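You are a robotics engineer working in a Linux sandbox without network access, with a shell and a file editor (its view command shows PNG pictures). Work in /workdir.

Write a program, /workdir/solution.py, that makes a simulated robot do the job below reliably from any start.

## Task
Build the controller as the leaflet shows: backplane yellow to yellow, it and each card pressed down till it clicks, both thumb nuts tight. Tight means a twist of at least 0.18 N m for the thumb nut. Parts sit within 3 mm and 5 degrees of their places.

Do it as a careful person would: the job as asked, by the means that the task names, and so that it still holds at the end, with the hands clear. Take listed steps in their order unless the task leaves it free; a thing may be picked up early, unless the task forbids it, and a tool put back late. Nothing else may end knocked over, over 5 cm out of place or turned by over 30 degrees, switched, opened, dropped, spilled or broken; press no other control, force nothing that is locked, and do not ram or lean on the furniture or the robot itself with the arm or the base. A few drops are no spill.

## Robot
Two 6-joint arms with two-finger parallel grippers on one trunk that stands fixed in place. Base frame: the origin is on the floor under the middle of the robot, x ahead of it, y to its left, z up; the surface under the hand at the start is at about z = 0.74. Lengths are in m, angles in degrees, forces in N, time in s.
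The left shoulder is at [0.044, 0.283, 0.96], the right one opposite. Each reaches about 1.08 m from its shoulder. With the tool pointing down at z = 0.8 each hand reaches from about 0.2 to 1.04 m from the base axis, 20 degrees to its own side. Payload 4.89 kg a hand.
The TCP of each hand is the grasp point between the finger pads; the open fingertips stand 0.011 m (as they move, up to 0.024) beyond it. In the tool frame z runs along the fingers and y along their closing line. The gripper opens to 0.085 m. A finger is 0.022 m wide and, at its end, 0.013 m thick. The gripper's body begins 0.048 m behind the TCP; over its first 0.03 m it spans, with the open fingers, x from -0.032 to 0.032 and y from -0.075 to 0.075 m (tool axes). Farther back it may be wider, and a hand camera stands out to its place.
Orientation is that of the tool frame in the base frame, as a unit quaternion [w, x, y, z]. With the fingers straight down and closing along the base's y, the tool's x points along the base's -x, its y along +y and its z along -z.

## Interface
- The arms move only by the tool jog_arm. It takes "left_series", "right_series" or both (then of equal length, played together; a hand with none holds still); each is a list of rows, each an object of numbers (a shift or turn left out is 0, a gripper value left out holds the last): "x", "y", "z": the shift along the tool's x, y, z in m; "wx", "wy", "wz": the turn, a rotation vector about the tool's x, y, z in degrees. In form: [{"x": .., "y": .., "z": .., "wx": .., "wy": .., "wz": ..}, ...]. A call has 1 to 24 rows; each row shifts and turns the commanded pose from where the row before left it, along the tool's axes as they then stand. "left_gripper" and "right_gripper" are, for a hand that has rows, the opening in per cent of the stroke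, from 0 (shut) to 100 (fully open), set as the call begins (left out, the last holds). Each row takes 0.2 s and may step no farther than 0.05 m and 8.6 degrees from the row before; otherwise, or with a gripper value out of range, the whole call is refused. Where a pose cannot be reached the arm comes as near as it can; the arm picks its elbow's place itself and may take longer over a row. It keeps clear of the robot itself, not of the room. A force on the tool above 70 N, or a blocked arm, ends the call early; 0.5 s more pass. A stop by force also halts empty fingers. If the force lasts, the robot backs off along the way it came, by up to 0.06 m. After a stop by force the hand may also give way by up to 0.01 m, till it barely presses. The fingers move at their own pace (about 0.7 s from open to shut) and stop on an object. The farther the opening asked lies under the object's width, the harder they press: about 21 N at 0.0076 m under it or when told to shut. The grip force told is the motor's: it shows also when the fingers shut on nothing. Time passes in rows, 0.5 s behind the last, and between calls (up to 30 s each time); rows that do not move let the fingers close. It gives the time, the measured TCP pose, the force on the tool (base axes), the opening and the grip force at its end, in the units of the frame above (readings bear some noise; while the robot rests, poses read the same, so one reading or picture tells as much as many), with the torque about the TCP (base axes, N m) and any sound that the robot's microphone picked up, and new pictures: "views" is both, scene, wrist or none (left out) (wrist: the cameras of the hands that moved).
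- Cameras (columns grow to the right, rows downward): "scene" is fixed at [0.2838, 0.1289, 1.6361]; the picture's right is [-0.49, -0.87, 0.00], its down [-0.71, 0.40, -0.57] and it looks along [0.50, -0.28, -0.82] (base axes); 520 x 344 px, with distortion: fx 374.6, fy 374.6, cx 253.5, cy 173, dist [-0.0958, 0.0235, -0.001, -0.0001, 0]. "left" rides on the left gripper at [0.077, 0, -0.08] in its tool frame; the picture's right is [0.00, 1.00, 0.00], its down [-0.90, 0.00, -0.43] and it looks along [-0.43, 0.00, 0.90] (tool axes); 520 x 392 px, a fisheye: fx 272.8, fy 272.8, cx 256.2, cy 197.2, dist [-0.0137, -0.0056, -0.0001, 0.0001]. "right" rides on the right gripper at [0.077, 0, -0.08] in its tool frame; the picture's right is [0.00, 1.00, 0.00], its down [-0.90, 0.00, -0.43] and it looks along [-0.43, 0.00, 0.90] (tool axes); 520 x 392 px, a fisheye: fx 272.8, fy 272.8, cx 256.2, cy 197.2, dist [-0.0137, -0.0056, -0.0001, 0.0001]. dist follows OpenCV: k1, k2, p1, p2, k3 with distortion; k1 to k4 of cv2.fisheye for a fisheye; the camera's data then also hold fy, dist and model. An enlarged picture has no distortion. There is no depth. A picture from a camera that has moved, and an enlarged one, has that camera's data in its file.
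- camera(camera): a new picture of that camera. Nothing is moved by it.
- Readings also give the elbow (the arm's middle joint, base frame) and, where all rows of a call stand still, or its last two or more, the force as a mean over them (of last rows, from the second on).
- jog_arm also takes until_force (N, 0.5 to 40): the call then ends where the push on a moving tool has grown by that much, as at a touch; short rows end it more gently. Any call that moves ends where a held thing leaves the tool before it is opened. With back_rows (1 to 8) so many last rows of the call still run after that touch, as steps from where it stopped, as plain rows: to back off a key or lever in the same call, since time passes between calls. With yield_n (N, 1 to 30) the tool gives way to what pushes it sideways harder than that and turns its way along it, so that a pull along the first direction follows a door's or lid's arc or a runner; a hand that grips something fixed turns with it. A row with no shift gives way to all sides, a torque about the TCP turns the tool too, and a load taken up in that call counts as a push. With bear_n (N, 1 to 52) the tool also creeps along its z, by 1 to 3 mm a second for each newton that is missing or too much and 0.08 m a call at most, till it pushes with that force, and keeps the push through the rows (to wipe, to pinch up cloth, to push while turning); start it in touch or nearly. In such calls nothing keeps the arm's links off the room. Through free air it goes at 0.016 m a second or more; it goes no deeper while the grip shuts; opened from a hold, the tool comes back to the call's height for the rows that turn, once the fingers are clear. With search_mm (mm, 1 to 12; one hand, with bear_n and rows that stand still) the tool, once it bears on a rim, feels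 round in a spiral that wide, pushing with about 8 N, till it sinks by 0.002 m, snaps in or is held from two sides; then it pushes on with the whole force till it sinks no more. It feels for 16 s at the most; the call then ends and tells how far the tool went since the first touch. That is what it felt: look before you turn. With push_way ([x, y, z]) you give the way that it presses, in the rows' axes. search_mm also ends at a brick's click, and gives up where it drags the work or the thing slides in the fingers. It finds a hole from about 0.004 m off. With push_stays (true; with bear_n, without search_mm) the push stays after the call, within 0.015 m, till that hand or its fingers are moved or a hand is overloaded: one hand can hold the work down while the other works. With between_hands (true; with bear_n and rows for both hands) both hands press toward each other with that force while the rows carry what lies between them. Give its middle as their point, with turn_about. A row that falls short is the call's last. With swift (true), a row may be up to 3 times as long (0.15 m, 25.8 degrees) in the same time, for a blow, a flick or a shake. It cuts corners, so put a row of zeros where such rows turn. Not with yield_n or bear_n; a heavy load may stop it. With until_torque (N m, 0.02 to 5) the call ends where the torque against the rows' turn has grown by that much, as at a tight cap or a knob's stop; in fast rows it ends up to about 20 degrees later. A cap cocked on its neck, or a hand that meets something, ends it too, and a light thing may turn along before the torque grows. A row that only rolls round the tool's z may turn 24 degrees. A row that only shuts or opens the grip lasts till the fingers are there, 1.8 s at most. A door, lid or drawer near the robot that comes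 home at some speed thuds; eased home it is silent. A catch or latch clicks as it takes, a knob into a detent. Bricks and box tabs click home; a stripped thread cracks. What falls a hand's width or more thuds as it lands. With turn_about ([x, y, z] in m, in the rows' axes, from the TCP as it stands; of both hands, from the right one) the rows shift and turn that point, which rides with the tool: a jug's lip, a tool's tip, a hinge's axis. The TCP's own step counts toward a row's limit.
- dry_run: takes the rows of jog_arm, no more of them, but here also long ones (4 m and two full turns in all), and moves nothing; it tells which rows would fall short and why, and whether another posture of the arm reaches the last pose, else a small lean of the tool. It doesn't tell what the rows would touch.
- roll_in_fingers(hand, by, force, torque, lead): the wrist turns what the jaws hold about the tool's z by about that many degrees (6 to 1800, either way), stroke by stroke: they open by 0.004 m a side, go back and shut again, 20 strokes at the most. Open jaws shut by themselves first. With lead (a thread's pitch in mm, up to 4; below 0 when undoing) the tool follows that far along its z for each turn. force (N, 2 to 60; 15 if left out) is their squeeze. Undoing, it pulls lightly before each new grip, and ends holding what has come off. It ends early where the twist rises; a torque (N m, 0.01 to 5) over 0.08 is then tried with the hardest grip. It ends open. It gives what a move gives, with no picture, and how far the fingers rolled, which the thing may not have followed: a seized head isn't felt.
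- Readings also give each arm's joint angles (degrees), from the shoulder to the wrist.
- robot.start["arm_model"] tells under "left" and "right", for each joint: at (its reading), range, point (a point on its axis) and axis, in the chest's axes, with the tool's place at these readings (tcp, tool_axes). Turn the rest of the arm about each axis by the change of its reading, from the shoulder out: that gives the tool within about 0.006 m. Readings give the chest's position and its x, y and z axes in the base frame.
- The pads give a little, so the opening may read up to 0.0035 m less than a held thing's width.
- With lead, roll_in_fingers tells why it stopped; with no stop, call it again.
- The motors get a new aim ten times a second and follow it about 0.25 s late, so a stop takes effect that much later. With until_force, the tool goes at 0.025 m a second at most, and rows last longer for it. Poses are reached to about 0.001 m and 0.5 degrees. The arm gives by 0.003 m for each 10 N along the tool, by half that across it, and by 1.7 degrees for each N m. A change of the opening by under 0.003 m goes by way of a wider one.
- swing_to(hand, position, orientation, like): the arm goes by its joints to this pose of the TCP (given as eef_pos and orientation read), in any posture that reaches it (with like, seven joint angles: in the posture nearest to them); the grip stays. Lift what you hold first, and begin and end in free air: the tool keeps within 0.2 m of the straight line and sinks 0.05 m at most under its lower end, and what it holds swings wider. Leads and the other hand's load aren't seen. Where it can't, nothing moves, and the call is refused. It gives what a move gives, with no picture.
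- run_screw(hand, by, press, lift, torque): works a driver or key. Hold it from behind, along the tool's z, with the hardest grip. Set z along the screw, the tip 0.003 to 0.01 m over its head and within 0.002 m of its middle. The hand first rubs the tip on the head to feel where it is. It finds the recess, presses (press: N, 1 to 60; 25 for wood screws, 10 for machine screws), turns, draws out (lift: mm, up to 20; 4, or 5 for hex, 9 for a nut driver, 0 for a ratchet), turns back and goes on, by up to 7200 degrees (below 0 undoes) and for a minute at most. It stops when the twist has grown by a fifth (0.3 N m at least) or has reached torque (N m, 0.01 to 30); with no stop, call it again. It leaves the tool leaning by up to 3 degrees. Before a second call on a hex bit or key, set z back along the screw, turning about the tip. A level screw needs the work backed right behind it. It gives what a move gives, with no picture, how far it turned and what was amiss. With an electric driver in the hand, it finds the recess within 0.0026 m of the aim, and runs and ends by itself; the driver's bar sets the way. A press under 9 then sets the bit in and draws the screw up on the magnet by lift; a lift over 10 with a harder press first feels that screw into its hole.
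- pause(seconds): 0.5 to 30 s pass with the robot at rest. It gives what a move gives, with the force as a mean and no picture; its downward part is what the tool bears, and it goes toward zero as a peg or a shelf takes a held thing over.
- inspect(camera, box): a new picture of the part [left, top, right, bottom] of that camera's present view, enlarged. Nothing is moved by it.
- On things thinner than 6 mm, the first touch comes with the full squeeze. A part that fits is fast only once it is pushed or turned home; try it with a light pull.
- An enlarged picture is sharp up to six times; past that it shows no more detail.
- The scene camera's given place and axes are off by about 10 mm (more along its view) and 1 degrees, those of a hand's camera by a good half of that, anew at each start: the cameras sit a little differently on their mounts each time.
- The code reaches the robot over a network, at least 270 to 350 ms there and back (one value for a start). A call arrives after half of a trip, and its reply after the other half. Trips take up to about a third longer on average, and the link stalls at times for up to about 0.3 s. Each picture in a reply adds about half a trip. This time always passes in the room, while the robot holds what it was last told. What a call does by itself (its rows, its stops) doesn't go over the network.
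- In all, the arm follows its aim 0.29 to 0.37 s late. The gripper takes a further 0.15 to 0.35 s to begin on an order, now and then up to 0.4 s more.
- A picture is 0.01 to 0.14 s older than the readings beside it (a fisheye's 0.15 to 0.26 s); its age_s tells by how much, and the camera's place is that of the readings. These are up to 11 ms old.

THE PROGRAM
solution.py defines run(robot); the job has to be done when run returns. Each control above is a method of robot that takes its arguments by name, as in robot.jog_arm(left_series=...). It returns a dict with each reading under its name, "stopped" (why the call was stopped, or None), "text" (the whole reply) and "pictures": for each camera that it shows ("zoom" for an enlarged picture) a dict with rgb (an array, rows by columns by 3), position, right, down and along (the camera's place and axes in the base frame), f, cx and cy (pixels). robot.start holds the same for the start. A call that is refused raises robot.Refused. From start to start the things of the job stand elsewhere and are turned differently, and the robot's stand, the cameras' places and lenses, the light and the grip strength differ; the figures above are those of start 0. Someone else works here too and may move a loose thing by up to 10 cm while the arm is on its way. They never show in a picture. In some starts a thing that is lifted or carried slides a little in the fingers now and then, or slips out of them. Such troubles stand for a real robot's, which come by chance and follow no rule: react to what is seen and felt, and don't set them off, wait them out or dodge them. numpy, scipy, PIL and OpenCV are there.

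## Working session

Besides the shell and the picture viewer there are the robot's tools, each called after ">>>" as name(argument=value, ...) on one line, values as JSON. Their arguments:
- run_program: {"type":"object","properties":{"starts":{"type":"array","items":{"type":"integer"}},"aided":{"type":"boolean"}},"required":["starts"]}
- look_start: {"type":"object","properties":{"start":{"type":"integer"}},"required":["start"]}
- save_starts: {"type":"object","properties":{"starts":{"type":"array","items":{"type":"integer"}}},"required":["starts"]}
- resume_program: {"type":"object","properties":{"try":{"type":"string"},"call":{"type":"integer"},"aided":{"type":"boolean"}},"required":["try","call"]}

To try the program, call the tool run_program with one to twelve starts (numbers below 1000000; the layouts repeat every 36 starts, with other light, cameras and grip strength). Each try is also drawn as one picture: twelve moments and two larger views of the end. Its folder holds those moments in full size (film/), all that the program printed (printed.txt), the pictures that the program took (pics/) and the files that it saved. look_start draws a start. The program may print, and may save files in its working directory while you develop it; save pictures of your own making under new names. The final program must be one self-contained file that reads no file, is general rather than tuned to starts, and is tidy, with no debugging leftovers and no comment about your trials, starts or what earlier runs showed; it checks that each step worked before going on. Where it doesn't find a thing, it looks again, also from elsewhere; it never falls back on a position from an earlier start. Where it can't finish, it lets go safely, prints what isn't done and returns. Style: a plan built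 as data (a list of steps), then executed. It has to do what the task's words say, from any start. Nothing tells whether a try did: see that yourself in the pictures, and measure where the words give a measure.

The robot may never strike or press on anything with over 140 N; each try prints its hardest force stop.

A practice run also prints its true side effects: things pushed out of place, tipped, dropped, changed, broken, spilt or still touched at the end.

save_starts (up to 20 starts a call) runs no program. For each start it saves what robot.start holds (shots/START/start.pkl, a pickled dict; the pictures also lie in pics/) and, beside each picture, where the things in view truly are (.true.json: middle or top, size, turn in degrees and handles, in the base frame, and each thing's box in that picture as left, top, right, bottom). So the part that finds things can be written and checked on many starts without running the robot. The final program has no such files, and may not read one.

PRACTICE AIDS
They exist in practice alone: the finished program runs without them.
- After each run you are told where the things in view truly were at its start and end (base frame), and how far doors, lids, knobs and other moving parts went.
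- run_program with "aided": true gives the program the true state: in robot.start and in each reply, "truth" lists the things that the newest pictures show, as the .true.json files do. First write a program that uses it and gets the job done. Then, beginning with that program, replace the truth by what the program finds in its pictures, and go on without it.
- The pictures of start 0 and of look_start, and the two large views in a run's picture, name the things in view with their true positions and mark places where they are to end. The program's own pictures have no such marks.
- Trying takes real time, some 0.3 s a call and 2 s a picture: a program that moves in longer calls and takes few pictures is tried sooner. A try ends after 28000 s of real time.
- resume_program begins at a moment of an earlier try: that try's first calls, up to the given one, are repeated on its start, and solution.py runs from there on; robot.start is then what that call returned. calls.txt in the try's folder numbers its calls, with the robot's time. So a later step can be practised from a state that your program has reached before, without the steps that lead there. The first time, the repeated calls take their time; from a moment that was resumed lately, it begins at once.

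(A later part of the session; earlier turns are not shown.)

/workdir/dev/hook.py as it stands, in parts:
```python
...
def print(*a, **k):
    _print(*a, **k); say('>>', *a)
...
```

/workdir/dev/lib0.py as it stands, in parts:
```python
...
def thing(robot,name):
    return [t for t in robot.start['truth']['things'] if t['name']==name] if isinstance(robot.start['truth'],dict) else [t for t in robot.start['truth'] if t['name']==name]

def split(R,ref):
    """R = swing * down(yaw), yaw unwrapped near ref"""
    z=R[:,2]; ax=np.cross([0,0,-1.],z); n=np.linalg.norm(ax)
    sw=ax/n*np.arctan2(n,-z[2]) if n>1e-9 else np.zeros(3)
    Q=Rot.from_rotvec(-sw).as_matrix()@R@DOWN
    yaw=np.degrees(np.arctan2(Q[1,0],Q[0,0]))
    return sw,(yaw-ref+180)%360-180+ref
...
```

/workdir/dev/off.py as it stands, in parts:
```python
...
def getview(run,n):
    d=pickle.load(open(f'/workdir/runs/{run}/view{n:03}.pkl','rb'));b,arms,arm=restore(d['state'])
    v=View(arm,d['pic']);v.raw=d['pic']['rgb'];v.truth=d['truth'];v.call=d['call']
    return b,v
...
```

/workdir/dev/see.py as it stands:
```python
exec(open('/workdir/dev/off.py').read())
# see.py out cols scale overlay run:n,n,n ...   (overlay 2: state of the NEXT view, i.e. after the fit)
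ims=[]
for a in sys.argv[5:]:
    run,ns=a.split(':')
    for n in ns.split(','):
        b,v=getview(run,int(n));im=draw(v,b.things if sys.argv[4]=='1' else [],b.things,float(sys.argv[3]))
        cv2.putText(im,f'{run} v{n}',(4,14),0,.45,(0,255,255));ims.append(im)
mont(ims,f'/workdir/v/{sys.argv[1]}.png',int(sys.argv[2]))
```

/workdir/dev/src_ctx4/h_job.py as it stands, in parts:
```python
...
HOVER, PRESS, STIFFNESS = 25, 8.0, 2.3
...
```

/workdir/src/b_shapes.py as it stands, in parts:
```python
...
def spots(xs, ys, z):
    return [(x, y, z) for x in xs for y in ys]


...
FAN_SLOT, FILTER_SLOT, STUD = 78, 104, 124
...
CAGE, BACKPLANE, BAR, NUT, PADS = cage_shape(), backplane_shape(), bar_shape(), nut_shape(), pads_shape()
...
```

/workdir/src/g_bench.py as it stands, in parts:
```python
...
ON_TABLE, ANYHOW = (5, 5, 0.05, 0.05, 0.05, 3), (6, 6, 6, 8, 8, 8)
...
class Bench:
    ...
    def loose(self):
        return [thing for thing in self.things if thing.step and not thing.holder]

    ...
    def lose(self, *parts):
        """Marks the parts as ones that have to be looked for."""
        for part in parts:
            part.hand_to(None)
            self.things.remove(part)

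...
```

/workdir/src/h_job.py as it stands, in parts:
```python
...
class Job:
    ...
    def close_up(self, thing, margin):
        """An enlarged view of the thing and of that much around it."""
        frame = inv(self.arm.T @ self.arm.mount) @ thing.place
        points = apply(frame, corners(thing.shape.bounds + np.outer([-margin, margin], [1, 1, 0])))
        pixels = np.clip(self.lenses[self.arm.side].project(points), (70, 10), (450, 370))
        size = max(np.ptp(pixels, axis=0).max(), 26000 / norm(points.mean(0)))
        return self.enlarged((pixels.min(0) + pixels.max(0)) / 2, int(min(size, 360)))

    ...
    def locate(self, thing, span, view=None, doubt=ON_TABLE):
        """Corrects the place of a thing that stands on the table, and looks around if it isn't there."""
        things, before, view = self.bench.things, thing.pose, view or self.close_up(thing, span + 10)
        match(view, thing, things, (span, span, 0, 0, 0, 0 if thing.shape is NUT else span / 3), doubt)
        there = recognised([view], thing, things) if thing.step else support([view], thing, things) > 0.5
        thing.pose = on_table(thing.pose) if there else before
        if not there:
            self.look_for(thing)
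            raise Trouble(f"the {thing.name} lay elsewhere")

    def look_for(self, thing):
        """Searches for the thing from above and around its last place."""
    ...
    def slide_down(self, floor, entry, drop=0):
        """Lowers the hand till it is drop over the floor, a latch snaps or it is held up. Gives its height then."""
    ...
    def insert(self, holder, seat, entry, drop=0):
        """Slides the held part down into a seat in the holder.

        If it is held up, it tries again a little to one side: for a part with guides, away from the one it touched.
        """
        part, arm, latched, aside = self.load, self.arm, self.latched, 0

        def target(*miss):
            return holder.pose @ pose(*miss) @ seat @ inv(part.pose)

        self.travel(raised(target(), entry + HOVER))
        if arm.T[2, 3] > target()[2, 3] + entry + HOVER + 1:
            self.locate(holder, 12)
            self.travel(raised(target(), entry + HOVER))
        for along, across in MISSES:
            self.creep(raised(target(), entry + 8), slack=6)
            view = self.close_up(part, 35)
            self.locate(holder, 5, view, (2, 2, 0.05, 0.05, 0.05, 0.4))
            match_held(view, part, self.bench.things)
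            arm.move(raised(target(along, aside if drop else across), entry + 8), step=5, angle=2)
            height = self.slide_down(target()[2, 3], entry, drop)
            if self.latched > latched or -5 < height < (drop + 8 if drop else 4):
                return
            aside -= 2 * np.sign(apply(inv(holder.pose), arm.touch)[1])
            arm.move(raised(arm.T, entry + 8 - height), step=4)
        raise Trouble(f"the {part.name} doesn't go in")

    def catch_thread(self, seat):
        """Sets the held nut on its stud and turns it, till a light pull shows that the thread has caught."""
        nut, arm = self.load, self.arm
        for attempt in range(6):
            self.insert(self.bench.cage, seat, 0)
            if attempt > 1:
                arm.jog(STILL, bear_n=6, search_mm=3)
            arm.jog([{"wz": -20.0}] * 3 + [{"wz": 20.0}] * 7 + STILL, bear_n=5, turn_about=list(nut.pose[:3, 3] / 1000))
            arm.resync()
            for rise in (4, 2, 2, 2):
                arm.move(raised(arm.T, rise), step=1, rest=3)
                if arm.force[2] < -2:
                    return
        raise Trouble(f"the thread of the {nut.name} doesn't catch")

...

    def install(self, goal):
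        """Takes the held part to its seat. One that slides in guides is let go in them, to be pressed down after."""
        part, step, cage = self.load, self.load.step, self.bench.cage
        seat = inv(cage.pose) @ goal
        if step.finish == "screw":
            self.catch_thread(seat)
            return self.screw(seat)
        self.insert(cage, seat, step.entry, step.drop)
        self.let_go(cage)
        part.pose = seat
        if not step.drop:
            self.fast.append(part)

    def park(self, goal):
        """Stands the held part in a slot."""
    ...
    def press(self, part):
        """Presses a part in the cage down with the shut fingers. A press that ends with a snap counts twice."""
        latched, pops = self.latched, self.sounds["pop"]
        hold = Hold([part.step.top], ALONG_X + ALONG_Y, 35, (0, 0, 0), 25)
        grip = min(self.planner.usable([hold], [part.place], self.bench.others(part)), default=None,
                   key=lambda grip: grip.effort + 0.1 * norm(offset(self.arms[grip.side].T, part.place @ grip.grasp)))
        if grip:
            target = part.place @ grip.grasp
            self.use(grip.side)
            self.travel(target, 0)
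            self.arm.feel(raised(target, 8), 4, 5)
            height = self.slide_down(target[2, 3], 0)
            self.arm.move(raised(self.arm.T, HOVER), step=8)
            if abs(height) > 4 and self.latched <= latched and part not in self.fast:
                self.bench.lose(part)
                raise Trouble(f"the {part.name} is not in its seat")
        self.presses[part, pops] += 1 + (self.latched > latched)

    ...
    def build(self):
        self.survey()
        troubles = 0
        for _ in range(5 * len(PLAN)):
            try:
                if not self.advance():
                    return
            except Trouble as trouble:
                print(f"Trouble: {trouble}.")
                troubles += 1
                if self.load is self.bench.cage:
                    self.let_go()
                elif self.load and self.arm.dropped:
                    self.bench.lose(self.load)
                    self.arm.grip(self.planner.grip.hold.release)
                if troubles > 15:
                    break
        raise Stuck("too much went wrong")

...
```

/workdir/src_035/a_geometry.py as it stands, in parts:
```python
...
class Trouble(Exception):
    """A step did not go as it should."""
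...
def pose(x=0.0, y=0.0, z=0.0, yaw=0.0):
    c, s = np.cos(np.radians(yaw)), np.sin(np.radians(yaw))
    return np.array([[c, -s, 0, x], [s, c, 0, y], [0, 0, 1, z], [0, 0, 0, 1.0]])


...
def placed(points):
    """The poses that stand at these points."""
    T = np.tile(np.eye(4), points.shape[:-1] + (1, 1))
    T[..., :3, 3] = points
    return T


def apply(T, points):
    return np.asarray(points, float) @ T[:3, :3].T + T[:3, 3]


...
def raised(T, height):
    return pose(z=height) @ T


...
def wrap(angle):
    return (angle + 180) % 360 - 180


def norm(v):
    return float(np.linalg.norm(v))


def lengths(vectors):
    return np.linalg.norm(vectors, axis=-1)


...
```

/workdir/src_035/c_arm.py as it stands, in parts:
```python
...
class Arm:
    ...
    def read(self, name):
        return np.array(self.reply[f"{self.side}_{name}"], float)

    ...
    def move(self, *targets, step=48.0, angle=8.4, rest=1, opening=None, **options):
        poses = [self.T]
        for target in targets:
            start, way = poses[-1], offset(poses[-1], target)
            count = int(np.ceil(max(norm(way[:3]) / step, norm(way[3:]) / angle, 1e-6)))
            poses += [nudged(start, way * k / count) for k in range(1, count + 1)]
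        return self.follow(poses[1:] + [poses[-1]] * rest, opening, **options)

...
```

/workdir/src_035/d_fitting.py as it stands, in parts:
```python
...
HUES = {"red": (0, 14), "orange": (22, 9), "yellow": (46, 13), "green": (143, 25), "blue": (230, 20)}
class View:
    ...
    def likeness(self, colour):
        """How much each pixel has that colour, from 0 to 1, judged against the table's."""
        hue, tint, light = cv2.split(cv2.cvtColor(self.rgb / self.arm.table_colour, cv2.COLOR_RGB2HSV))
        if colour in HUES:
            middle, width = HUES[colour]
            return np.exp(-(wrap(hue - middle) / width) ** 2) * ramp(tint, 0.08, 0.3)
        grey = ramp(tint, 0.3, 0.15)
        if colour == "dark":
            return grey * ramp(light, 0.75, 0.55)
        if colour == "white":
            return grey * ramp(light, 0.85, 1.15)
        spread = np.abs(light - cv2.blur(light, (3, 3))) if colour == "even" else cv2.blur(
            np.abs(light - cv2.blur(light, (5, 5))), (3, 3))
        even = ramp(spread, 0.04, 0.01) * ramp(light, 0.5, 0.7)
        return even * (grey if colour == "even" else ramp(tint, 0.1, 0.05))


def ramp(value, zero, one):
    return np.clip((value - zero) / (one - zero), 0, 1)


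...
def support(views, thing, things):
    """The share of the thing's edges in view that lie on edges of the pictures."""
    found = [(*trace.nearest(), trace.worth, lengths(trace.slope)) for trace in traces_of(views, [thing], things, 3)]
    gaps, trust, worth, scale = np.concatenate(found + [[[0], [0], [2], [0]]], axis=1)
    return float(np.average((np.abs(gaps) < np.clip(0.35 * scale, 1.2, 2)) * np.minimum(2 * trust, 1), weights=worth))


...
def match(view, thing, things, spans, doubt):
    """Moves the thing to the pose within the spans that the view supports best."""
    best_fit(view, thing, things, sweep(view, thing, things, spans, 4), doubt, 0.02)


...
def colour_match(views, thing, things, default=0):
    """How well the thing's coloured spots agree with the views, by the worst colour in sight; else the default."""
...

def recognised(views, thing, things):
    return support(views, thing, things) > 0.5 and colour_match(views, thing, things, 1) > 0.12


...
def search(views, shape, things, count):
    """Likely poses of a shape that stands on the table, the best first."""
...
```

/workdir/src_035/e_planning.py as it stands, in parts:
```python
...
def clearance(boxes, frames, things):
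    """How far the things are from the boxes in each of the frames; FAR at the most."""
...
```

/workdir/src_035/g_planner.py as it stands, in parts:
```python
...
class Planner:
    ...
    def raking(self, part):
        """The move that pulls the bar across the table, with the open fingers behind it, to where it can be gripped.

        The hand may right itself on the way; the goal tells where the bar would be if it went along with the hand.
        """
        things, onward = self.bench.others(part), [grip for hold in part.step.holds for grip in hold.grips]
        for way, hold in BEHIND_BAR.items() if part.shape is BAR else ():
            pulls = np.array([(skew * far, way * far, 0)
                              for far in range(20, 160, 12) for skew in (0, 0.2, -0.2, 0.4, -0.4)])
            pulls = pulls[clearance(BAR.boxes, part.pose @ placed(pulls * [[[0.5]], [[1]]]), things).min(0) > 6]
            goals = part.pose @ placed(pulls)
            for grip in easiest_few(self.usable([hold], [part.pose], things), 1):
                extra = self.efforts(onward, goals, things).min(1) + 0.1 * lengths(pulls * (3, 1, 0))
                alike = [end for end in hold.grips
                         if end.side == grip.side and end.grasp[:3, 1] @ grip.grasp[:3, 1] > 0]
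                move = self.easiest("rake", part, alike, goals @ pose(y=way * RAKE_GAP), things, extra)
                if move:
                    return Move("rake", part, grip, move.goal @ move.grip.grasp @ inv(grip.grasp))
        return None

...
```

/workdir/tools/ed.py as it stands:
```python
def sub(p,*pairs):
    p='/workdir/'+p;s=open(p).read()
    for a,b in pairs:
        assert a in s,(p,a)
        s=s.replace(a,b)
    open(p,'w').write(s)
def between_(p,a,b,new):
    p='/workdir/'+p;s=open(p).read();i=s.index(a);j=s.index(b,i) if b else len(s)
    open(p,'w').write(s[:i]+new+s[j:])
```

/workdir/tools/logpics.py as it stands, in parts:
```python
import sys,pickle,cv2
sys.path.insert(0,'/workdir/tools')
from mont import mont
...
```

```bash
cd /workdir; cat > dev/nutz.py <<'E'
import glob,re,numpy as np
rows=[]
for f in sorted(glob.glob('/workdir/runs/0[23]*/log.txt')):
    run=f.split('/')[-2]
    if run<'029': continue
    L=open(f).read().split('\n');cage=None;cur=None;k=0
    for l in L:
        g=lambda: np.array(re.search(r'err \[(.*?)\]',l).group(1).split(),float)
        if '==' in l: k=0
        if 'fit cage' in l and 'err' in l: cage=g()
        if 'fit thumb nut HELD' in l and 'err' in l:
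            cur=dict(run=run,v=re.search(r'v(\d+)',l).group(1),k=k,e=g(),c=cage,fit=np.array(re.search(r'HELD \[(.*?)\]',l).group(1).split(),float),sup=float(re.search(r'sup (\S+)',l).group(1)),ok=False);k+=1
        if 'down at' in l and cur and 'h' not in cur: cur['h']=float(l.split()[-1]);rows.append(cur)
        if 'caught' in l and cur: cur['ok']=True;cur=None
for r in sorted(rows,key=lambda r:r['h']):
    print(r['run'],r['v'],r['k'],f"h {r['h']:5.1f} ez {r['e'][2]:5.1f} d {r['h']-r['e'][2]:5.1f} exy {np.linalg.norm((r['e']-r['c'])[:2]):4.1f} fit {r['fit'][:3]} sup {r['sup']}",'' if r['ok'] else 'NO')
E
python3 dev/nutz.py | cut -c3-
```

```text
2_start190 77 5 h -11.1 ez  -6.2 d  -4.9 exy  1.5 fit [-0.1 -0.   0. ] sup 0.47 NO
2_start190 74 2 h  -7.0 ez  -6.3 d  -0.7 exy  1.4 fit [-0.8 -0.3 -0.1] sup 0.47 NO
2_start190 78 6 h  -6.1 ez  -7.2 d   1.1 exy  1.3 fit [ 0.  0. -0.] sup 0.48 NO
2_start190 80 8 h  -6.1 ez  -7.2 d   1.1 exy  1.4 fit [-0.1  0.  -0. ] sup 0.52 NO
0_start164 62 0 h  -6.0 ez  -1.2 d  -4.8 exy  2.5 fit [-0.8 -0.3  1. ] sup 0.94 NO
0_start176 64 0 h  -6.0 ez   1.2 d  -7.2 exy  0.3 fit [0.6 0.4 1.4] sup 0.94 NO
2_start182 58 0 h  -6.0 ez   0.6 d  -6.6 exy  1.3 fit [-0.7 -0.3  0.3] sup 0.79 NO
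2_start184 96 0 h  -6.0 ez   0.0 d  -6.0 exy  0.6 fit [ 0.3 -0.7  0.2] sup 0.8 NO
2_start184 100 0 h  -6.0 ez   1.0 d  -7.0 exy  3.4 fit [0.1 0.  0.3] sup 0.88 NO
2_start185 41 0 h  -6.0 ez  -0.1 d  -5.9 exy  2.1 fit [-0.6 -0.   0.1] sup 0.91 NO
2_start185 42 1 h  -6.0 ez   0.1 d  -6.1 exy  1.0 fit [ 0.4 -0.   0.3] sup 0.88 NO
2_start186 41 0 h  -6.0 ez  -0.0 d  -6.0 exy  2.2 fit [0.4 0.1 0.2] sup 0.85 NO
2_start189 61 0 h  -6.0 ez   0.6 d  -6.6 exy  1.2 fit [-0.5 -0.4  0.1] sup 0.91 NO
2_start190 75 3 h  -6.0 ez  -6.2 d   0.2 exy  1.1 fit [-0.1 -0.1  0. ] sup 0.5 NO
2_start190 76 4 h  -6.0 ez  -6.2 d   0.2 exy  0.3 fit [ 0.  0. -0.] sup 0.42 NO
2_start190 79 7 h  -6.0 ez  -7.2 d   1.2 exy  1.7 fit [-0.1 -0.   0. ] sup 0.46 NO
2_start190 73 1 h  -5.9 ez  -6.1 d   0.2 exy  2.2 fit [ 1.2  0.4 -6. ] sup 0.38 NO
6_start229 73 2 h  -5.7 ez  -7.9 d   2.2 exy  9.0 fit [3.5 1.3 0.3] sup 0.47 NO
6_start229 72 1 h  -5.6 ez  -4.7 d  -0.9 exy  6.0 fit [2.4 0.9 0.3] sup 0.55 NO
6_start229 74 3 h  -4.4 ez  -7.8 d   3.4 exy  8.2 fit [-0.1  0.   0.4] sup 0.62 NO
5_start223 47 0 h  -4.2 ez   0.5 d  -4.7 exy  1.0 fit [ 0.6 -0.3 -0. ] sup 0.82 
5_start211 63 0 h  -3.7 ez  -2.4 d  -1.3 exy  0.5 fit [0.9 0.4 0.7] sup 0.69 
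3_start202 82 1 h  -3.3 ez  -1.2 d  -2.1 exy  1.0 fit [-0.2  0.1  0.3] sup 0.88 
6_start223 71 0 h  -3.2 ez   0.2 d  -3.4 exy  0.9 fit [0.2 0.1 0.4] sup 0.88 
6_start229 71 0 h  -3.1 ez  -3.1 d   0.0 exy  3.3 fit [3.3 1.1 0.5] sup 0.71 NO
5_start219 53 0 h  -2.7 ez  -0.1 d  -2.6 exy  1.9 fit [ 1.4 -0.   1. ] sup 0.91 NO
6_start223 74 0 h  -2.7 ez   0.2 d  -2.9 exy  0.6 fit [-0.1  0.   0.3] sup 0.94 
4_start214 47 0 h  -2.6 ez  -0.8 d  -1.8 exy  0.4 fit [ 1.  -0.   0.6] sup 0.79 
6_start235 53 0 h  -2.4 ez   0.0 d  -2.4 exy  1.5 fit [-0.7  0.   0.3] sup 0.82 
5_start226 78 0 h  -2.2 ez   0.8 d  -3.0 exy  1.3 fit [-0.3 -0.4  0.2] sup 0.94 
0_start174 75 0 h  -2.1 ez  -0.9 d  -1.2 exy  0.1 fit [-0.1 -0.   0.3] sup 0.91 NO
5_start218 60 0 h  -2.1 ez   0.0 d  -2.1 exy  0.4 fit [0.9 0.4 0.3] sup 0.88 
6_start231 48 0 h  -2.1 ez  -0.3 d  -1.8 exy  3.1 fit [-0.1  0.   0.3] sup 0.82 
3_start196 94 0 h  -2.0 ez   0.6 d  -2.6 exy  0.5 fit [0.  0.1 0.1] sup 0.91 
5_start221 67 0 h  -2.0 ez  -0.7 d  -1.3 exy  1.8 fit [1.1 0.  0.4] sup 0.88 
6_start233 103 0 h  -1.9 ez  -0.1 d  -1.8 exy  0.8 fit [-0.7  0.   0.3] sup 0.94 
3_start202 81 0 h  -1.8 ez   0.1 d  -1.9 exy  2.9 fit [-1.   0.4  0.3] sup 0.91 NO
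4_start217 48 0 h  -1.8 ez  -1.1 d  -0.7 exy  1.9 fit [-0.6 -0.   0.1] sup 0.91 
5_start221 70 0 h  -1.8 ez   0.2 d  -2.0 exy  1.4 fit [-0.1  0.1  0.2] sup 0.82 
3_start198 63 0 h  -1.7 ez  -1.1 d  -0.6 exy  0.9 fit [ 0.5 -0.1  0.2] sup 0.88 
4_start206 62 0 h  -1.7 ez   1.5 d  -3.2 exy  2.2 fit [-1.5 -1.3 -0.1] sup 0.84 
6_start231 45 0 h  -1.7 ez  -0.0 d  -1.7 exy  2.3 fit [-0.2 -0.1  0.2] sup 0.82 
6_start219 51 0 h  -1.6 ez   0.5 d  -2.1 exy  1.6 fit [-0.1  0.1  0.8] sup 0.88 
6_start236 85 0 h  -1.6 ez  -0.8 d  -0.8 exy  0.5 fit [ 0.3 -0.1  0.4] sup 0.79 
0_start178 57 0 h  -1.5 ez   0.5 d  -2.0 exy  1.6 fit [-0.6  0.1  0.7] sup 0.84 NO
3_start204 81 0 h  -1.5 ez   0.1 d  -1.6 exy  1.0 fit [0.8 0.  0.4] sup 0.85 
5_start223 50 0 h  -1.5 ez  -0.7 d  -0.8 exy  0.6 fit [2.1 0.8 0.4] sup 0.82 NO
2_start183 76 0 h  -1.4 ez  -0.8 d  -0.6 exy  0.6 fit [-0.1 -1.2  0.4] sup 0.81 
2_start190 108 0 h  -1.3 ez  -1.0 d  -0.3 exy  0.2 fit [0.  0.2 0.2] sup 0.93 
3_start196 87 0 h  -1.3 ez  -0.0 d  -1.3 exy  1.8 fit [ 0.3 -1.1  0.2] sup 0.93 
4_start213 52 0 h  -1.3 ez  -1.0 d  -0.3 exy  0.9 fit [0.1 0.  0.1] sup 0.88 
2_start186 45 0 h  -1.2 ez  -1.0 d  -0.2 exy  1.4 fit [1.  0.5 0.3] sup 0.85 
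5_start225 58 0 h  -1.2 ez   0.8 d  -2.0 exy  0.8 fit [-0.8 -0.3  0.1] sup 0.94 
0_start178 62 0 h  -1.1 ez  -0.7 d  -0.4 exy  0.9 fit [-0.  -0.1  0.5] sup 0.84 NO
2_start185 46 0 h  -1.1 ez   1.0 d  -2.1 exy  1.3 fit [-0.2  0.   0.4] sup 0.76 
4_start210 54 0 h  -1.1 ez   0.9 d  -2.0 exy  1.8 fit [0.4 0.2 0.2] sup 0.94 
5_start219 50 0 h  -1.1 ez   1.6 d  -2.7 exy  0.8 fit [0.3 0.2 0.2] sup 0.93 
5_start220 45 0 h  -1.1 ez  -0.2 d  -0.9 exy  0.5 fit [-0.8  0.   0.1] sup 0.87 
6_start234 55 0 h  -1.1 ez  -0.0 d  -1.1 exy  1.0 fit [ 0.4 -0.   0.3] sup 0.87 
0_start154 86 0 h  -1.0 ez   0.9 d  -1.9 exy  1.0 fit [-0.2  0.1  0.1] sup 0.83 NO
2_start187 50 0 h  -1.0 ez  -0.3 d  -0.7 exy  0.9 fit [ 1.4 -0.5  0.3] sup 0.81 
6_start226 65 0 h  -1.0 ez   0.8 d  -1.8 exy  1.9 fit [-0.1 -0.   0.2] sup 0.91 
2_start184 97 1 h  -0.9 ez  -2.0 d   1.1 exy  0.7 fit [-0.1  0.1  0.2] sup 0.84 
2_start187 53 0 h  -0.9 ez   0.1 d  -1.0 exy  1.7 fit [1.9 0.7 0.4] sup 0.82 
3_start204 78 0 h  -0.9 ez  -0.0 d  -0.9 exy  0.1 fit [-0.7 -0.2  0.4] sup 0.91 
4_start207 50 0 h  -0.9 ez   0.2 d  -1.1 exy  0.9 fit [0.6 0.2 0.3] sup 0.85 
4_start208 46 0 h  -0.9 ez   0.1 d  -1.0 exy  1.3 fit [0.6 0.  0.5] sup 0.88 
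6_start229 68 0 h  -0.9 ez  -0.6 d  -0.3 exy  0.6 fit [-0.   0.   0.5] sup 0.85 
0_start175 76 0 h  -0.8 ez   1.2 d  -2.0 exy  1.3 fit [-0.8 -0.7  0.4] sup 0.91 NO
2_start180 45 0 h  -0.8 ez   0.1 d  -0.9 exy  1.5 fit [-0.3  0.1  0.4] sup 0.79 
2_start180 48 0 h  -0.8 ez  -0.1 d  -0.7 exy  0.9 fit [-0.4 -0.   0.2] sup 0.88 
4_start211 84 0 h  -0.8 ez  -0.8 d   0.0 exy  0.8 fit [-1.4  1.3  0.4] sup 0.84 
4_start214 52 0 h  -0.8 ez  -0.1 d  -0.7 exy  0.2 fit [-0.8 -0.3  0. ] sup 0.94 
4_start216 63 0 h  -0.8 ez  -0.8 d   0.0 exy  4.9 fit [ 4.3 -0.   0.4] sup 0.91 NO
5_start220 48 0 h  -0.8 ez  -0.4 d  -0.4 exy  0.5 fit [ 0.2  0.3 -0.1] sup 0.83 
5_start225 61 0 h  -0.8 ez  -0.1 d  -0.7 exy  0.9 fit [-1.2 -1.   0.5] sup 0.93 
6_start233 100 0 h  -0.8 ez  -1.7 d   0.9 exy  0.3 fit [-0.3  0.5  0.4] sup 0.84 
0_start179 62 0 h  -0.7 ez   1.9 d  -2.6 exy  2.2 fit [-1.  -0.3  1.1] sup 0.94 NO
2_start181 49 0 h  -0.7 ez  -0.0 d  -0.7 exy  1.6 fit [0.3 0.1 0.4] sup 0.85 
2_start183 61 0 h  -0.7 ez  -0.1 d  -0.6 exy  1.4 fit [-1.1  0.1  0.2] sup 0.76 
2_start189 58 0 h  -0.7 ez   0.1 d  -0.8 exy  0.9 fit [0.3 0.1 0.4] sup 0.75 
3_start202 97 0 h  -0.7 ez   0.3 d  -1.0 exy  0.7 fit [ 0.3 -0.   0.5] sup 0.88 
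5_start218 63 0 h  -0.7 ez  -0.2 d  -0.5 exy  1.1 fit [-0.9 -0.4  0.4] sup 0.91 
5_start227 66 0 h  -0.7 ez  -0.2 d  -0.5 exy  2.0 fit [ 0.1 -0.4  0.3] sup 0.81 
5_start227 69 0 h  -0.7 ez   0.2 d  -0.9 exy  0.9 fit [0.1 0.1 0.4] sup 0.88 
6_start235 50 0 h  -0.7 ez  -0.3 d  -0.4 exy  2.3 fit [-0.7  0.   0.1] sup 0.94 
9_start22 78 0 h  -0.6 ez  -0.0 d  -0.6 exy  1.7 fit [ 0.7  0.6 -0.8] sup 0.84 NO
0_start162 52 0 h  -0.6 ez   0.4 d  -1.0 exy  2.5 fit [0.6 0.2 0.6] sup 0.85 NO
2_start188 92 0 h  -0.6 ez  -0.0 d  -0.6 exy  1.0 fit [-0.5 -0.2  0.2] sup 0.91 
3_start198 56 0 h  -0.6 ez   1.1 d  -1.7 exy  1.5 fit [ 0.9 -0.3  0.5] sup 0.94 
4_start207 53 0 h  -0.6 ez  -0.9 d   0.3 exy  2.2 fit [-0.4 -0.4  0.5] sup 0.91 
4_start209 43 0 h  -0.6 ez  -1.0 d   0.4 exy  2.3 fit [-1.6  0.   0.1] sup 0.93 
6_start219 48 0 h  -0.6 ez  -0.6 d   0.0 exy  1.5 fit [0.5 0.1 0.5] sup 0.91 
2_start191 57 0 h  -0.5 ez  -0.1 d  -0.4 exy  1.1 fit [-1.6 -0.1  0.2] sup 0.88 
6_start232 67 0 h  -0.5 ez   0.1 d  -0.6 exy  2.0 fit [0.2 0.  0.1] sup 0.85 
2_start186 42 1 h  -0.4 ez   0.2 d  -0.6 exy  1.9 fit [0.4 0.2 0.3] sup 0.88 
3_start193 55 0 h  -0.4 ez   0.1 d  -0.5 exy  1.3 fit [-0.6 -0.2  0.4] sup 0.85 
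5_start215 48 0 h  -0.4 ez   0.2 d  -0.6 exy  0.2 fit [-0.1 -0.   0.6] sup 0.85 
6_start228 103 0 h  -0.4 ez  -0.2 d  -0.2 exy  1.6 fit [0.2 0.1 0.2] sup 0.88 
6_start228 106 0 h  -0.4 ez   0.2 d  -0.6 exy  0.6 fit [ 1.  -0.3  0.5] sup 0.85 
2_start185 43 2 h  -0.3 ez   0.0 d  -0.3 exy  1.9 fit [-0.4 -0.   0.2] sup 0.85 
2_start191 60 0 h  -0.3 ez   0.7 d  -1.0 exy  1.8 fit [-0.2 -0.3  0.2] sup 0.88 
3_start193 85 0 h  -0.3 ez  -0.0 d  -0.3 exy  2.7 fit [0.1 0.  0.4] sup 0.88 
4_start216 64 1 h  -0.3 ez   0.1 d  -0.4 exy  2.3 fit [-0.1  0.   0.4] sup 0.84 
0_start158 47 0 h  -0.2 ez   1.2 d  -1.4 exy  1.1 fit [-0.4  0.1  0.4] sup 0.88 NO
2_start190 72 0 h  -0.2 ez   1.6 d  -1.8 exy  3.8 fit [ 0.  -0.1  0.1] sup 0.33 NO
4_start213 49 0 h  -0.2 ez   0.1 d  -0.3 exy  0.6 fit [-0.3 -0.   0.4] sup 0.85 
4_start216 60 0 h  -0.2 ez   0.1 d  -0.3 exy  0.6 fit [-0.2 -0.9  0.3] sup 0.85 
6_start234 52 0 h  -0.2 ez  -0.3 d   0.1 exy  0.8 fit [0.6 0.3 0.1] sup 0.85 
6_start230 44 0 h  -0.1 ez   0.1 d  -0.2 exy  0.4 fit [0.6 0.3 0.4] sup 0.88 
6_start230 47 0 h  -0.1 ez   1.1 d  -1.2 exy  3.5 fit [-0.  -0.   0.5] sup 0.76 
0_start146 63 0 h   0.0 ez   1.6 d  -1.6 exy  0.7 fit [0.8 0.3 0.8] sup 0.88 NO
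0_start158 44 0 h  -0.0 ez   0.5 d  -0.5 exy  2.3 fit [-0.7 -0.6  0.7] sup 0.91 NO
2_start182 62 0 h  -0.0 ez   0.9 d  -0.9 exy  1.2 fit [-1.  -0.4  0.1] sup 0.88 
4_start209 46 0 h  -0.0 ez   1.0 d  -1.0 exy  1.1 fit [-0.7 -0.6  0.4] sup 0.82 
2_start184 101 1 h   0.1 ez   0.1 d   0.0 exy  0.6 fit [ 1.  -0.   0.3] sup 0.82 
2_start189 62 1 h   0.1 ez  -1.1 d   1.2 exy  1.4 fit [-0.   0.   0.1] sup 0.94 
5_start211 66 0 h   0.1 ez  -0.8 d   0.9 exy  0.9 fit [-0.3 -0.2  0.4] sup 0.91 
5_start224 51 0 h   0.1 ez   0.2 d  -0.1 exy  1.5 fit [0.9 0.7 0.6] sup 0.82 
0_start154 83 0 h   0.2 ez   1.7 d  -1.5 exy  1.5 fit [0.1 0.1 0.9] sup 0.82 NO
0_start164 63 1 h   0.2 ez   1.0 d  -0.8 exy  1.3 fit [-0.6 -0.2  0.2] sup 0.91 NO
4_start210 49 0 h   0.2 ez  -0.1 d   0.3 exy  1.4 fit [-0.1  0.1  0.1] sup 0.94 
5_start222 40 0 h   0.2 ez  -0.3 d   0.5 exy  2.8 fit [-0.6 -0.2  0.1] sup 0.94 
5_start224 54 0 h   0.2 ez  -0.0 d   0.2 exy  1.6 fit [0.9 0.4 0.3] sup 0.91 
0_start164 59 0 h   0.3 ez   0.8 d  -0.5 exy  2.1 fit [-0.7  0.3  1. ] sup 0.94 NO
2_start188 89 0 h   0.3 ez  -0.0 d   0.3 exy  0.5 fit [-0.2 -0.1  0.2] sup 0.85 
4_start212 50 0 h   0.3 ez  -0.7 d   1.0 exy  0.4 fit [ 0.2 -1.1  0.4] sup 0.88 
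5_start222 43 0 h   0.3 ez   1.5 d  -1.2 exy  1.7 fit [0.4 0.3 0.3] sup 0.94 
5_start226 87 0 h   0.3 ez  -0.8 d   1.1 exy  2.5 fit [0.2 0.1 0.5] sup 0.82 
0_start174 87 0 h   0.4 ez  -0.1 d   0.5 exy  1.2 fit [-0.5  0.2  0.1] sup 0.89 NO
2_start181 46 0 h   0.4 ez   0.7 d  -0.3 exy  0.9 fit [-2.1 -0.   0.2] sup 0.91 
2_start182 59 1 h   0.4 ez  -0.9 d   1.3 exy  0.3 fit [-0.3 -0.1  0.3] sup 0.85 
5_start215 51 0 h   0.4 ez   0.3 d   0.1 exy  0.7 fit [0.5 0.2 0.6] sup 0.88 
0_start157 63 0 h   0.5 ez   0.2 d   0.3 exy  1.6 fit [-1.  -0.3  0.4] sup 0.91 NO
4_start206 65 0 h   0.5 ez   1.0 d  -0.5 exy  0.2 fit [ 0.7  0.  -0.1] sup 0.88 
4_start208 43 0 h   0.5 ez  -0.8 d   1.3 exy  0.3 fit [0.6 0.2 0.4] sup 0.91 
0_start176 61 0 h   0.6 ez   2.0 d  -1.4 exy  0.9 fit [-0.1  1.7  2.2] sup 0.94 NO
4_start212 53 0 h   0.6 ez   0.4 d   0.2 exy  0.1 fit [-0.8 -0.6  0.4] sup 0.94 
9_start17 102 2 h   0.8 ez  -0.1 d   0.9 exy  0.4 fit [-0.   0.   0.1] sup 0.89 NO
9_start22 75 0 h   0.8 ez  -0.4 d   1.2 exy  0.8 fit [0.3 0.  0.8] sup 0.82 NO
9_start26 90 0 h   0.8 ez   2.1 d  -1.3 exy  1.5 fit [-0.4 -0.2  1.3] sup 0.94 NO
4_start211 81 0 h   0.8 ez  -1.9 d   2.7 exy  0.8 fit [0.1 0.1 0. ] sup 0.75 
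6_start226 56 0 h   0.9 ez  -0.1 d   1.0 exy  2.6 fit [ 0.1  0.1 -0.2] sup 0.9 
0_start162 55 0 h   1.0 ez   1.3 d  -0.3 exy  1.4 fit [-0.4  0.1  1.5] sup 0.94 NO
0_start179 65 0 h   1.0 ez   2.3 d  -1.3 exy  1.0 fit [-1.1 -0.4  1.5] sup 0.91 NO
0_start157 60 0 h   1.2 ez   1.0 d   0.2 exy  0.6 fit [-0.3 -0.5  1.2] sup 0.93 NO
0_start176 65 1 h   1.2 ez   0.6 d   0.6 exy  0.5 fit [-0.  -0.   0.8] sup 0.94 NO
0_start175 61 0 h   1.3 ez   1.2 d   0.1 exy  2.5 fit [-2.9 -1.   2.4] sup 0.81 NO
6_start232 70 0 h   1.3 ez   0.1 d   1.2 exy  1.0 fit [1.  0.4 0.4] sup 0.82 
6_start236 82 0 h   1.6 ez  -0.8 d   2.4 exy  1.5 fit [-0.1  0.   0. ] sup 0.91 
2_start190 69 0 h   2.1 ez   3.6 d  -1.5 exy  1.8 fit [ 0.3  0.3 -0.1] sup 0.65 
0_start146 66 0 h   2.6 ez   2.9 d  -0.3 exy  3.9 fit [-2.9 -0.9  3.1] sup 0.87 NO
0_start169 65 1 h   2.7 ez   3.5 d  -0.8 exy  1.6 fit [ 0.1  0.3 -0.3] sup 0.93 NO
0_start169 64 0 h   4.4 ez   1.7 d   2.7 exy  4.0 fit [-0.6 -2.9  2.9] sup 0.93 NO
9_start17 101 1 h   5.5 ez   0.9 d   4.6 exy  1.0 fit [ 0.  -0.   0.1] sup 0.9 NO
9_start17 100 0 h   6.2 ez   0.6 d   5.6 exy  1.9 fit [ 0.2 -0.2  0.8] sup 0.94 NO
```

```bash
cd /workdir; python3 - <<'E'
import sys; sys.path.insert(0,'/workdir/tools')
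from ed import *
p='src/h_job.py'
sub(p,('''            height = self.slide_down(target()[2, 3], entry, drop)
''','''            height = self.slide_down(target()[2, 3], entry, drop)
            if part.shape is NUT and height < 4:
                part.pose = pose(z=height + 0.7) @ part.pose    # a touch tells its height better than a view
'''),
('''            self.insert(self.bench.cage, seat, 0)
''','''            self.insert(self.bench.cage, seat, 0)
            if norm(nut.pose[:2, 3]) > 5.5:
                raise Trouble(f"the {nut.name} has slid aside in the fingers")
'''),
('''    def install(self, goal):
''','''    def check_studs(self, bar):
        """Looks whether both ends of the bar are on their studs."""
        seat, view, ends = bar.pose, self.close_up(bar, 35), spots((-STUD, STUD), [0], 0)
        self.locate(bar.holder, 5, view)
        match(view, bar, self.bench.things, (0, 12, 0, 0, 0, 4), (1, 3, 0.5, 0.2, 0.3, 1.5))
        if lengths(apply(bar.pose, ends) - apply(seat, ends)).max() > 8:
            self.bench.lose(bar)
            raise Trouble(f"the {bar.name} lies beside a stud")
        bar.pose = seat

    def install(self, goal):
'''),
('''        part.pose = seat
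        if not step.drop:
''','''        part.pose = seat
        if part.shape is BAR:
            self.check_studs(part)
        if not step.drop:
'''),
('''            except Trouble as trouble:
''','''            except (Trouble, self.robot.Refused) as trouble:
'''),
('''        self.arm.move(raised(self.arm.T, HOVER), step=8)
        self.locate(move.thing, 12)
''','''        self.arm.move(raised(self.arm.T, HOVER), step=8)
        self.look_for(move.thing)
'''))
E
grep -n "def straighten" -A10 src/g_bench.py; cat dev/plan_all.py
```

```text
72:    def straighten(self, part):
73-        """Puts the part into the slot or seat, or upright on the table, where it very nearly stands so."""
74-        points = corners(part.shape.bounds)
75-        for holder, place in self.homes(part) + [(None, on_table(part.place))]:
76-            error = offset(place, part.place)
77-            on_stud = holder and part.shape is NUT and norm(error[:2]) < 6 and -10 < error[2] < 3
78-            if on_stud or lengths(apply(place, points) - apply(part.place, points)).max() < 7:
79-                part.pose, part.holder = raised(place, error[2] if on_stud else 0), None
80-                return part.hand_to(holder)
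81-
82-    # ---- things as they were laid out
exec(open('/workdir/dev/off.py').read())
import os
def prepared(n):
    b=bench_of(n);f=f'/workdir/dev/map{n}.pkl'
    if os.path.exists(f):
        m=pickle.load(open(f,'rb'));b.table=m['table'];b.wall=[Thing('wall',Shape([x for x in w if x[0,0]<1167],spacing=400),pose(z=TABLE)) for w in m['wall']]
    else:
        x,y=b.rack.pose[:2,3];b.table=(BENCH[...,0]>x-150)&(BENCH[...,1]<y+280)&(BENCH[...,1]>y-900)
        b.wall=[Thing('wall',Shape([box((x+290+k,x+600),(-400,150),(0,t)) for k,t in ((-4,50),(25,130),(70,270))],spacing=400),pose(z=TABLE))];b.table&=heights(b.wall)==0
    return b
def desc(m):
    T=m.thing.place@m.grip.grasp;lean=round(180-tilt_of(T))
    return f"{m.grip.side[0]}{lean or ''}"
def simulate(n,b=None):
    b=b or prepared(n);p=Planner(b);t0=time.time();out=[];was=[];im=None
    for k in range(30):
        if not b.to_do(): break
        m=p.rescue() or p.next_move()
        if not m: out.append('NONE '+b.to_do()[0].name);break
        t=m.thing
        if m.manner=='install':
            if im is None: im=mapim(b,n,was)
            out.append(desc(m));t.pose,t.holder=m.goal,None;t.hand_to(b.cage)
            if t.step.top:
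                if not p.usable([Hold([t.step.top], ALONG_X + ALONG_Y, 35, (0, 0, 0), 25)],[t.place],b.others(t)): out[-1]+='!'
            continue
        old=t.place.copy();pl=((m.goal-old)@m.grip.grasp)[:2,3];was.append(block(t));d=pl if m.manner=='rake' else (m.goal-t.place)[:2,3]
        out.append(f"[{m.manner} {t.name.split()[-1]} {desc(m)} {d.round()}{' turn %d'%wrap(yaw_of(m.goal)-yaw_of(t.place)) if m.manner=='drag' else ''}]")
        t.pose,t.holder=m.goal.copy(),None
        if m.manner=='rake': t.pose=pose(*pl*(1-5/norm(pl)))@old
        if m.manner=='park': b.straighten(t)
    print(n,' '.join(out),f'{time.time()-t0:.0f}s',flush=True);cv2.imwrite(f'/tmp/p{n:02}.png',mapim(b,n,was) if im is None else im)
if __name__=='__main__':
    for n in eval(sys.argv[1]): simulate(n)
```

```bash
cd /workdir; python3 - <<'E'
import sys; sys.path.insert(0,'/workdir/tools')
from ed import *
sub('src/h_job.py',('''        seat, view, ends = bar.pose, self.close_up(bar, 35), spots((-STUD, STUD), [0], 0)
        self.locate(bar.holder, 5, view)
        match(view, bar, self.bench.things, (0, 12, 0, 0, 0, 4), (1, 3, 0.5, 0.2, 0.3, 1.5))
        if lengths(apply(bar.pose, ends) - apply(seat, ends)).max() > 8:
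            self.bench.lose(bar)
            raise Trouble(f"the {bar.name} lies beside a stud")
''','''        seat, view, things, ends = bar.pose, self.close_up(bar, 35), self.bench.things, spots((-STUD, STUD), [0], 0)
        self.locate(bar.holder, 5, view)
        match(view, bar, things, (0, 12, 0, 0, 0, 4), (1, 3, 0.5, 0.2, 0.3, 1.5))
        if support([view], bar, things) < 0.5 or lengths(apply(bar.pose, ends) - apply(seat, ends)).max() > 8:
            self.bench.lose(bar)
            raise Trouble(f"the {bar.name} is not on both studs")
'''))
E
OMP_NUM_THREADS=1 python3 dev/plan_all.py "[10,20]"; python3 - <<'E'
import sys; sys.path.insert(0,'/workdir/tools')
from ed import *
sub('src/g_planner.py',('''        The hand may right itself on the way; the goal tells where the bar would be if it went along with the hand.
''','''        The hand may right itself and slide along the bar; the goal tells where the bar would be if it went along.
'''),
('''            pulls = pulls[clearance(BAR.boxes, part.pose @ placed(pulls * [[[0.5]], [[1]]]), things).min(0) > 6]
            goals = part.pose @ placed(pulls)
''','''            shares = np.array([(0.5, 0.5, 0), (1, 1, 0), (0, 1, 0)])[:, None]
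            room = clearance(BAR.boxes, part.pose @ placed(pulls * shares), things).min(0)
            pulls, room = pulls[room > 6], room[room > 6]
            goals = part.pose @ placed(pulls)
'''),
('''.min(1) + 0.1 * lengths(pulls * (3, 1, 0))
''','''.min(1) + 0.1 * lengths(pulls * (3, 1, 0)) - 2 * room
'''))
E
OMP_NUM_THREADS=1 python3 dev/plan_all.py "[10,20]"; grep -l "== rake" runs/0*/log.txt
```

```text
10 [drag cage r [-60.   0.] turn 0] [rake bar r30 [-45. -18.]] [lay bar r11 [-129.  -85.]] [lay nut l10 [-234.  -69.]] r l l l5 l5 l5 l10 r10 r10 r l r 21s
20 [lay nut r [  74. -457.]] [lay nut r [ 115. -329.]] [drag cage r [-40.   0.] turn 0] [rake bar r30 [-90. -73.]] r l5 l5 r10 r10 l20 r15 r10 r10 r5 r r 26s
10 [drag cage r [-60.   0.] turn 0] [rake bar r30 [-34. -14.]] [lay bar r11 [-140.  -89.]] [lay nut l10 [-234.  -69.]] r l l l5 l5 l5 l10 r10 r10 r l r 21s
20 [lay nut r [  74. -457.]] [lay nut r [ 115. -329.]] [drag cage r [-60.   0.] turn 0] [rake bar r30 [-46. -15.]] [lay bar r11 [ -70. -585.]] r l5 l r10 r10 l15 r15 r10 r10 r r r 37s
runs/028_start12/log.txt
runs/029_start25/log.txt
runs/029_start31/log.txt
runs/029_start32/log.txt
runs/030_start154/log.txt
runs/030_start164/log.txt
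runs/030_start174/log.txt
runs/032_start190/log.txt
runs/033_start200/log.txt
runs/034_start210/log.txt
runs/035_start226/log.txt
runs/036_start226/log.txt
runs/036_start236/log.txt
```

```bash
cd /workdir; (OMP_NUM_THREADS=1 nohup python3 dev/plan_all.py "range(0,36,2)" > /tmp/pa0.txt 2>&1 &); (OMP_NUM_THREADS=1 nohup python3 dev/plan_all.py "range(1,36,2)" > /tmp/pa1.txt 2>&1 &); grep -c "find cassette stand False" runs/031_start0/log.txt runs/031_start13/log.txt runs/031_start5/log.txt runs/033_start195/log.txt; grep -H "fit thumb nut  " runs/03*/log.txt | awk '{for(i=1;i<=NF;i++) if($i=="col" && $(i+1)<0.5) print}' | cut -c6-170; grep -H "fit \(backplane\|retaining bar\)  " runs/03*/log.txt | awk '{for(i=1;i<=NF;i++) if($i=="col" && $(i+1)<0.3) print}' | cut -c6-170; python3 dev/see.py a226 3 0.7 0 035_start226:79,82,85
```

```text
runs/031_start0/log.txt:1
runs/031_start13/log.txt:1
runs/031_start5/log.txt:1
runs/033_start195/log.txt:1
030_start157/log.txt:[381 862s v53]   fit thumb nut  [ 0. -0.  0.  0.  0. -0.] sup 0.00 col 0.00 err [-54.1  46.4  -0.2] yaw -70.0 tilt 0
030_start174/log.txt:[21 73s v7]   fit thumb nut  [-0.  0.  0.  0.  0.  0.] sup 0.00 col 0.00 err [17.6 89.2 -0.2] yaw 80.0 tilt 0
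030_start174/log.txt:[28 108s v10]   fit thumb nut  [ 1.5  1.2  0.  -0.   0.  -0. ] sup 0.63 col 0.08 err [-0.1  0.8 -0.2] yaw 80.0 tilt 0
030_start174/log.txt:[35 141s v13]   fit thumb nut  [ 4.9  1.4 -0.  -0.   0.  -0. ] sup 0.63 col 0.25 err [ 1.3  0.4 -0.2] yaw 80.0 tilt 0
030_start174/log.txt:[479 1086s v61]   fit thumb nut  [ 1.6 -2.8 -0.  -0.   0.  -0. ] sup 0.46 col 0.23 err [-1.4  0.2 -0.2] yaw -27.0 tilt 0
030_start174/log.txt:[486 1097s v64]   fit thumb nut  [ 1.4  1.1 -0.   0.   0.   0. ] sup 0.48 col 0.39 err [-1.1  0.5 -0.2] yaw -27.0 tilt 0
030_start174/log.txt:[493 1108s v67]   fit thumb nut  [ 0.5 -0.9 -0.  -0.   0.   0. ] sup 0.61 col 0.11 err [-2.4 -1.3 -0.2] yaw -27.0 tilt 0
030_start174/log.txt:[507 1131s v73]   fit thumb nut  [ 3.3  1.2 -0.  -0.   0.  -0. ] sup 0.57 col 0.27 err [ 0.2 -0.7 -0.2] yaw -27.0 tilt 0
030_start174/log.txt:[556 1366s v85]   fit thumb nut  [ 3.4  0.7 -0.   0.   0.  -0. ] sup 0.53 col 0.35 err [ 0.5  0.3 -0.2] yaw 80.0 tilt 0
033_start193/log.txt:[367 913s v53]   fit thumb nut  [ 1.5  0.2  0.  -0.   0.   0. ] sup 0.71 col 0.37 err [-0.1 -0.5 -0.2] yaw 46.0 tilt 0
033_start193/log.txt:[398 1126s v56]   fit thumb nut  [ 1.7  1.2 -0.   0.   0.   0. ] sup 0.79 col 0.27 err [ 1.  -0.7 -0.2] yaw -67.0 tilt 0
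033_start196/log.txt:[463 1332s v89]   fit thumb nut  [0. 0. 0. 0. 0. 0.] sup 0.00 col 0.00 err [22.3 89.9 -0.2] yaw -73.0 tilt 0
033_start198/log.txt:[497 1272s v58]   fit thumb nut  [ 0. -0.  0.  0.  0.  0.] sup 0.00 col 0.00 err [ 20.9 -57.6  -0.2] yaw 47.1 tilt 0
034_start206/log.txt:[396 891s v57]   fit thumb nut  [0. 0. 0. 0. 0. 0.] sup 0.00 col 0.00 err [ 20.5 -74.7  -0.2] yaw -12.0 tilt 0
034_start213/log.txt:[421 1092s v50]   fit thumb nut  [ 2.1  0.9 -0.  -0.   0.  -0. ] sup 0.75 col 0.44 err [-0.1  1.7 -0.2] yaw 4.0 tilt 0
034_start217/log.txt:[36 110s v9]   fit thumb nut  [0. 0. 0. 0. 0. 0.] sup 0.00 col 0.00 err [-95.2 -29.5  -0.2] yaw -21.0 tilt 0
035_start226/log.txt:[592 1540s v79]   fit thumb nut  [ 2.6  1.   0.  -0.  -0.   0. ] sup 0.65 col 0.05 err [ 0.5 -0.1 -0.2] yaw 70.0 tilt 0
035_start226/log.txt:[599 1552s v82]   fit thumb nut  [ 0.8  0.6 -0.   0.   0.   0. ] sup 0.68 col 0.05 err [ 0.9 -1.2 -0.2] yaw 70.0 tilt 0
035_start226/log.txt:[606 1565s v85]   fit thumb nut  [ 2.3  0.8  0.  -0.   0.   0. ] sup 0.66 col 0.13 err [ 2.4  0.3 -0.2] yaw 70.0 tilt 0
036_start226/log.txt:[442 1210s v57]   fit thumb nut  [2.3 0.6 0.  0.  0.  0. ] sup 0.74 col 0.04 err [ 0.9 -1.2 -0.2] yaw 70.0 tilt 0
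036_start226/log.txt:[449 1222s v60]   fit thumb nut  [-1.2  1.3  0.  -0.   0.   0. ] sup 0.79 col 0.04 err [ 0.9 -0.1 -0.2] yaw 70.0 tilt 0
036_start226/log.txt:[456 1234s v63]   fit thumb nut  [0.8 1.2 0.  0.  0.  0. ] sup 0.68 col 0.36 err [ 0.9  0.5 -0.2] yaw 70.0 tilt 0
036_start228/log.txt:[521 1312s v101]   fit thumb nut  [ 0.7 -1.2 -0.  -0.   0.   0. ] sup 0.78 col 0.30 err [-0.9 -2.3 -0.2] yaw 61.0 tilt 0
035_start211/log.txt:[21 74s v7]   fit backplane  [-2.7 -4.7  0.   0.   0.  -0.7] sup 0.14 col 0.08 err [ 20.6 -73.6  -0.4] yaw -0.5 tilt 0
036_start235/log.txt:[51 154s v12]   fit backplane  [-0.5 -4.2  0.   0.   0.   1.8] sup 0.20 col 0.17 err [ 39.7 -45.2  -0.4] yaw 0.9 tilt 0
```

View /workdir/v/a226.png

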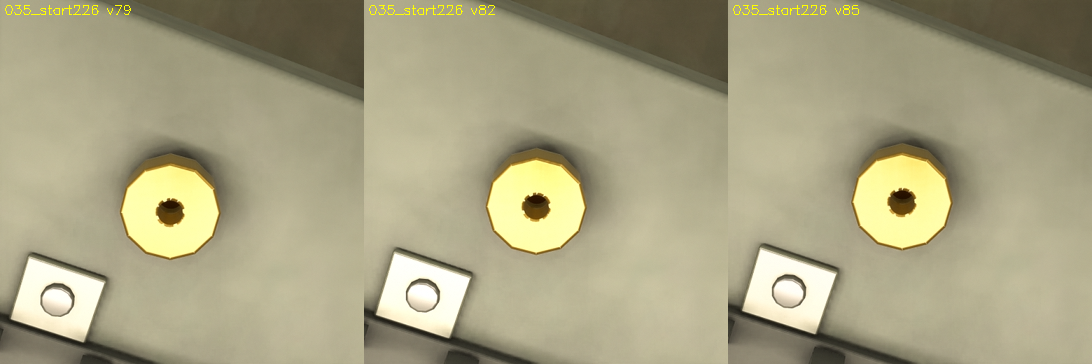

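```bash
cd /workdir; python3 - <<'E'
import sys; sys.path.insert(0,'/workdir/tools')
from ed import *
sub('src/d_fitting.py',('''        """How much each pixel has that colour, from 0 to 1, judged against the table's."""
''','''        """How much each pixel has that colour, from 0 to 1, judged against the table's. Glare makes a hue vague."""
'''),
('''            middle, width = HUES[colour]
            return np.exp(-(wrap(hue - middle) / width) ** 2) * ramp(tint, 0.08, 0.3)
''','''            (middle, width), glare = HUES[colour], ramp(self.rgb[..., :2].min(2), 225, 245)
            return np.exp(-(wrap(hue - middle) / (width + 26 * glare)) ** 2) * ramp(tint, 0.08, 0.3)
'''),
('''def recognised(views, thing, things):
    return support(views, thing, things) > 0.5 and''','''def recognised(views, thing, things, least=0.5):
    return support(views, thing, things) > least and'''))
sub('src/h_job.py',('recognised([view], thing, things) if thing.step','recognised([view], thing, things, 0.4) if thing.step'))
E
cat > /tmp/t.py <<'E'
exec(open('/workdir/dev/off.py').read())
for run,ns in (('035_start226',(79,82,85)),('036_start226',(57,60)),('030_start174',(10,13,61,64,67,73,85)),('033_start193',(53,56))):
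    for n in ns:
        b,v=getview(run,n);nut=min((t for t in b.loose() if t.shape is NUT),key=lambda t:norm((t.place-v.tool)[:3,3]))
        match(v,nut,b.things,(12,12,0,0,0,0),ON_TABLE);print(run,n,f"{support([v],nut,b.things):.2f} {colour_match([v],nut,b.things):.2f}",v.rgb[200:320,200:320].reshape(-1,3).max(0))
E
OMP_NUM_THREADS=1 python3 /tmp/t.py
```

```text
035_start226 79 0.65 0.40 [255.   255.   177.04]
035_start226 82 0.68 0.38 [255.   255.   180.84]
035_start226 85 0.66 0.50 [255.   254.79 172.16]
036_start226 57 0.74 0.37 [255.   255.   179.39]
036_start226 60 0.79 0.41 [255.   255.   178.74]
030_start174 10 0.66 0.90 [255.   255.   135.39]
030_start174 13 0.66 0.95 [255.   253.78 120.99]
030_start174 61 0.68 0.94 [255.   253.01 139.47]
030_start174 64 0.65 0.96 [255.   247.05 127.75]
030_start174 67 0.71 0.91 [255.   255.   142.95]
030_start174 73 0.67 0.94 [255.   253.99 135.37]
030_start174 85 0.58 0.95 [255.   255.   136.51]
033_start193 53 0.71 0.46 [255.   255.   191.84]
033_start193 56 0.79 0.31 [255.   255.   201.68]
```

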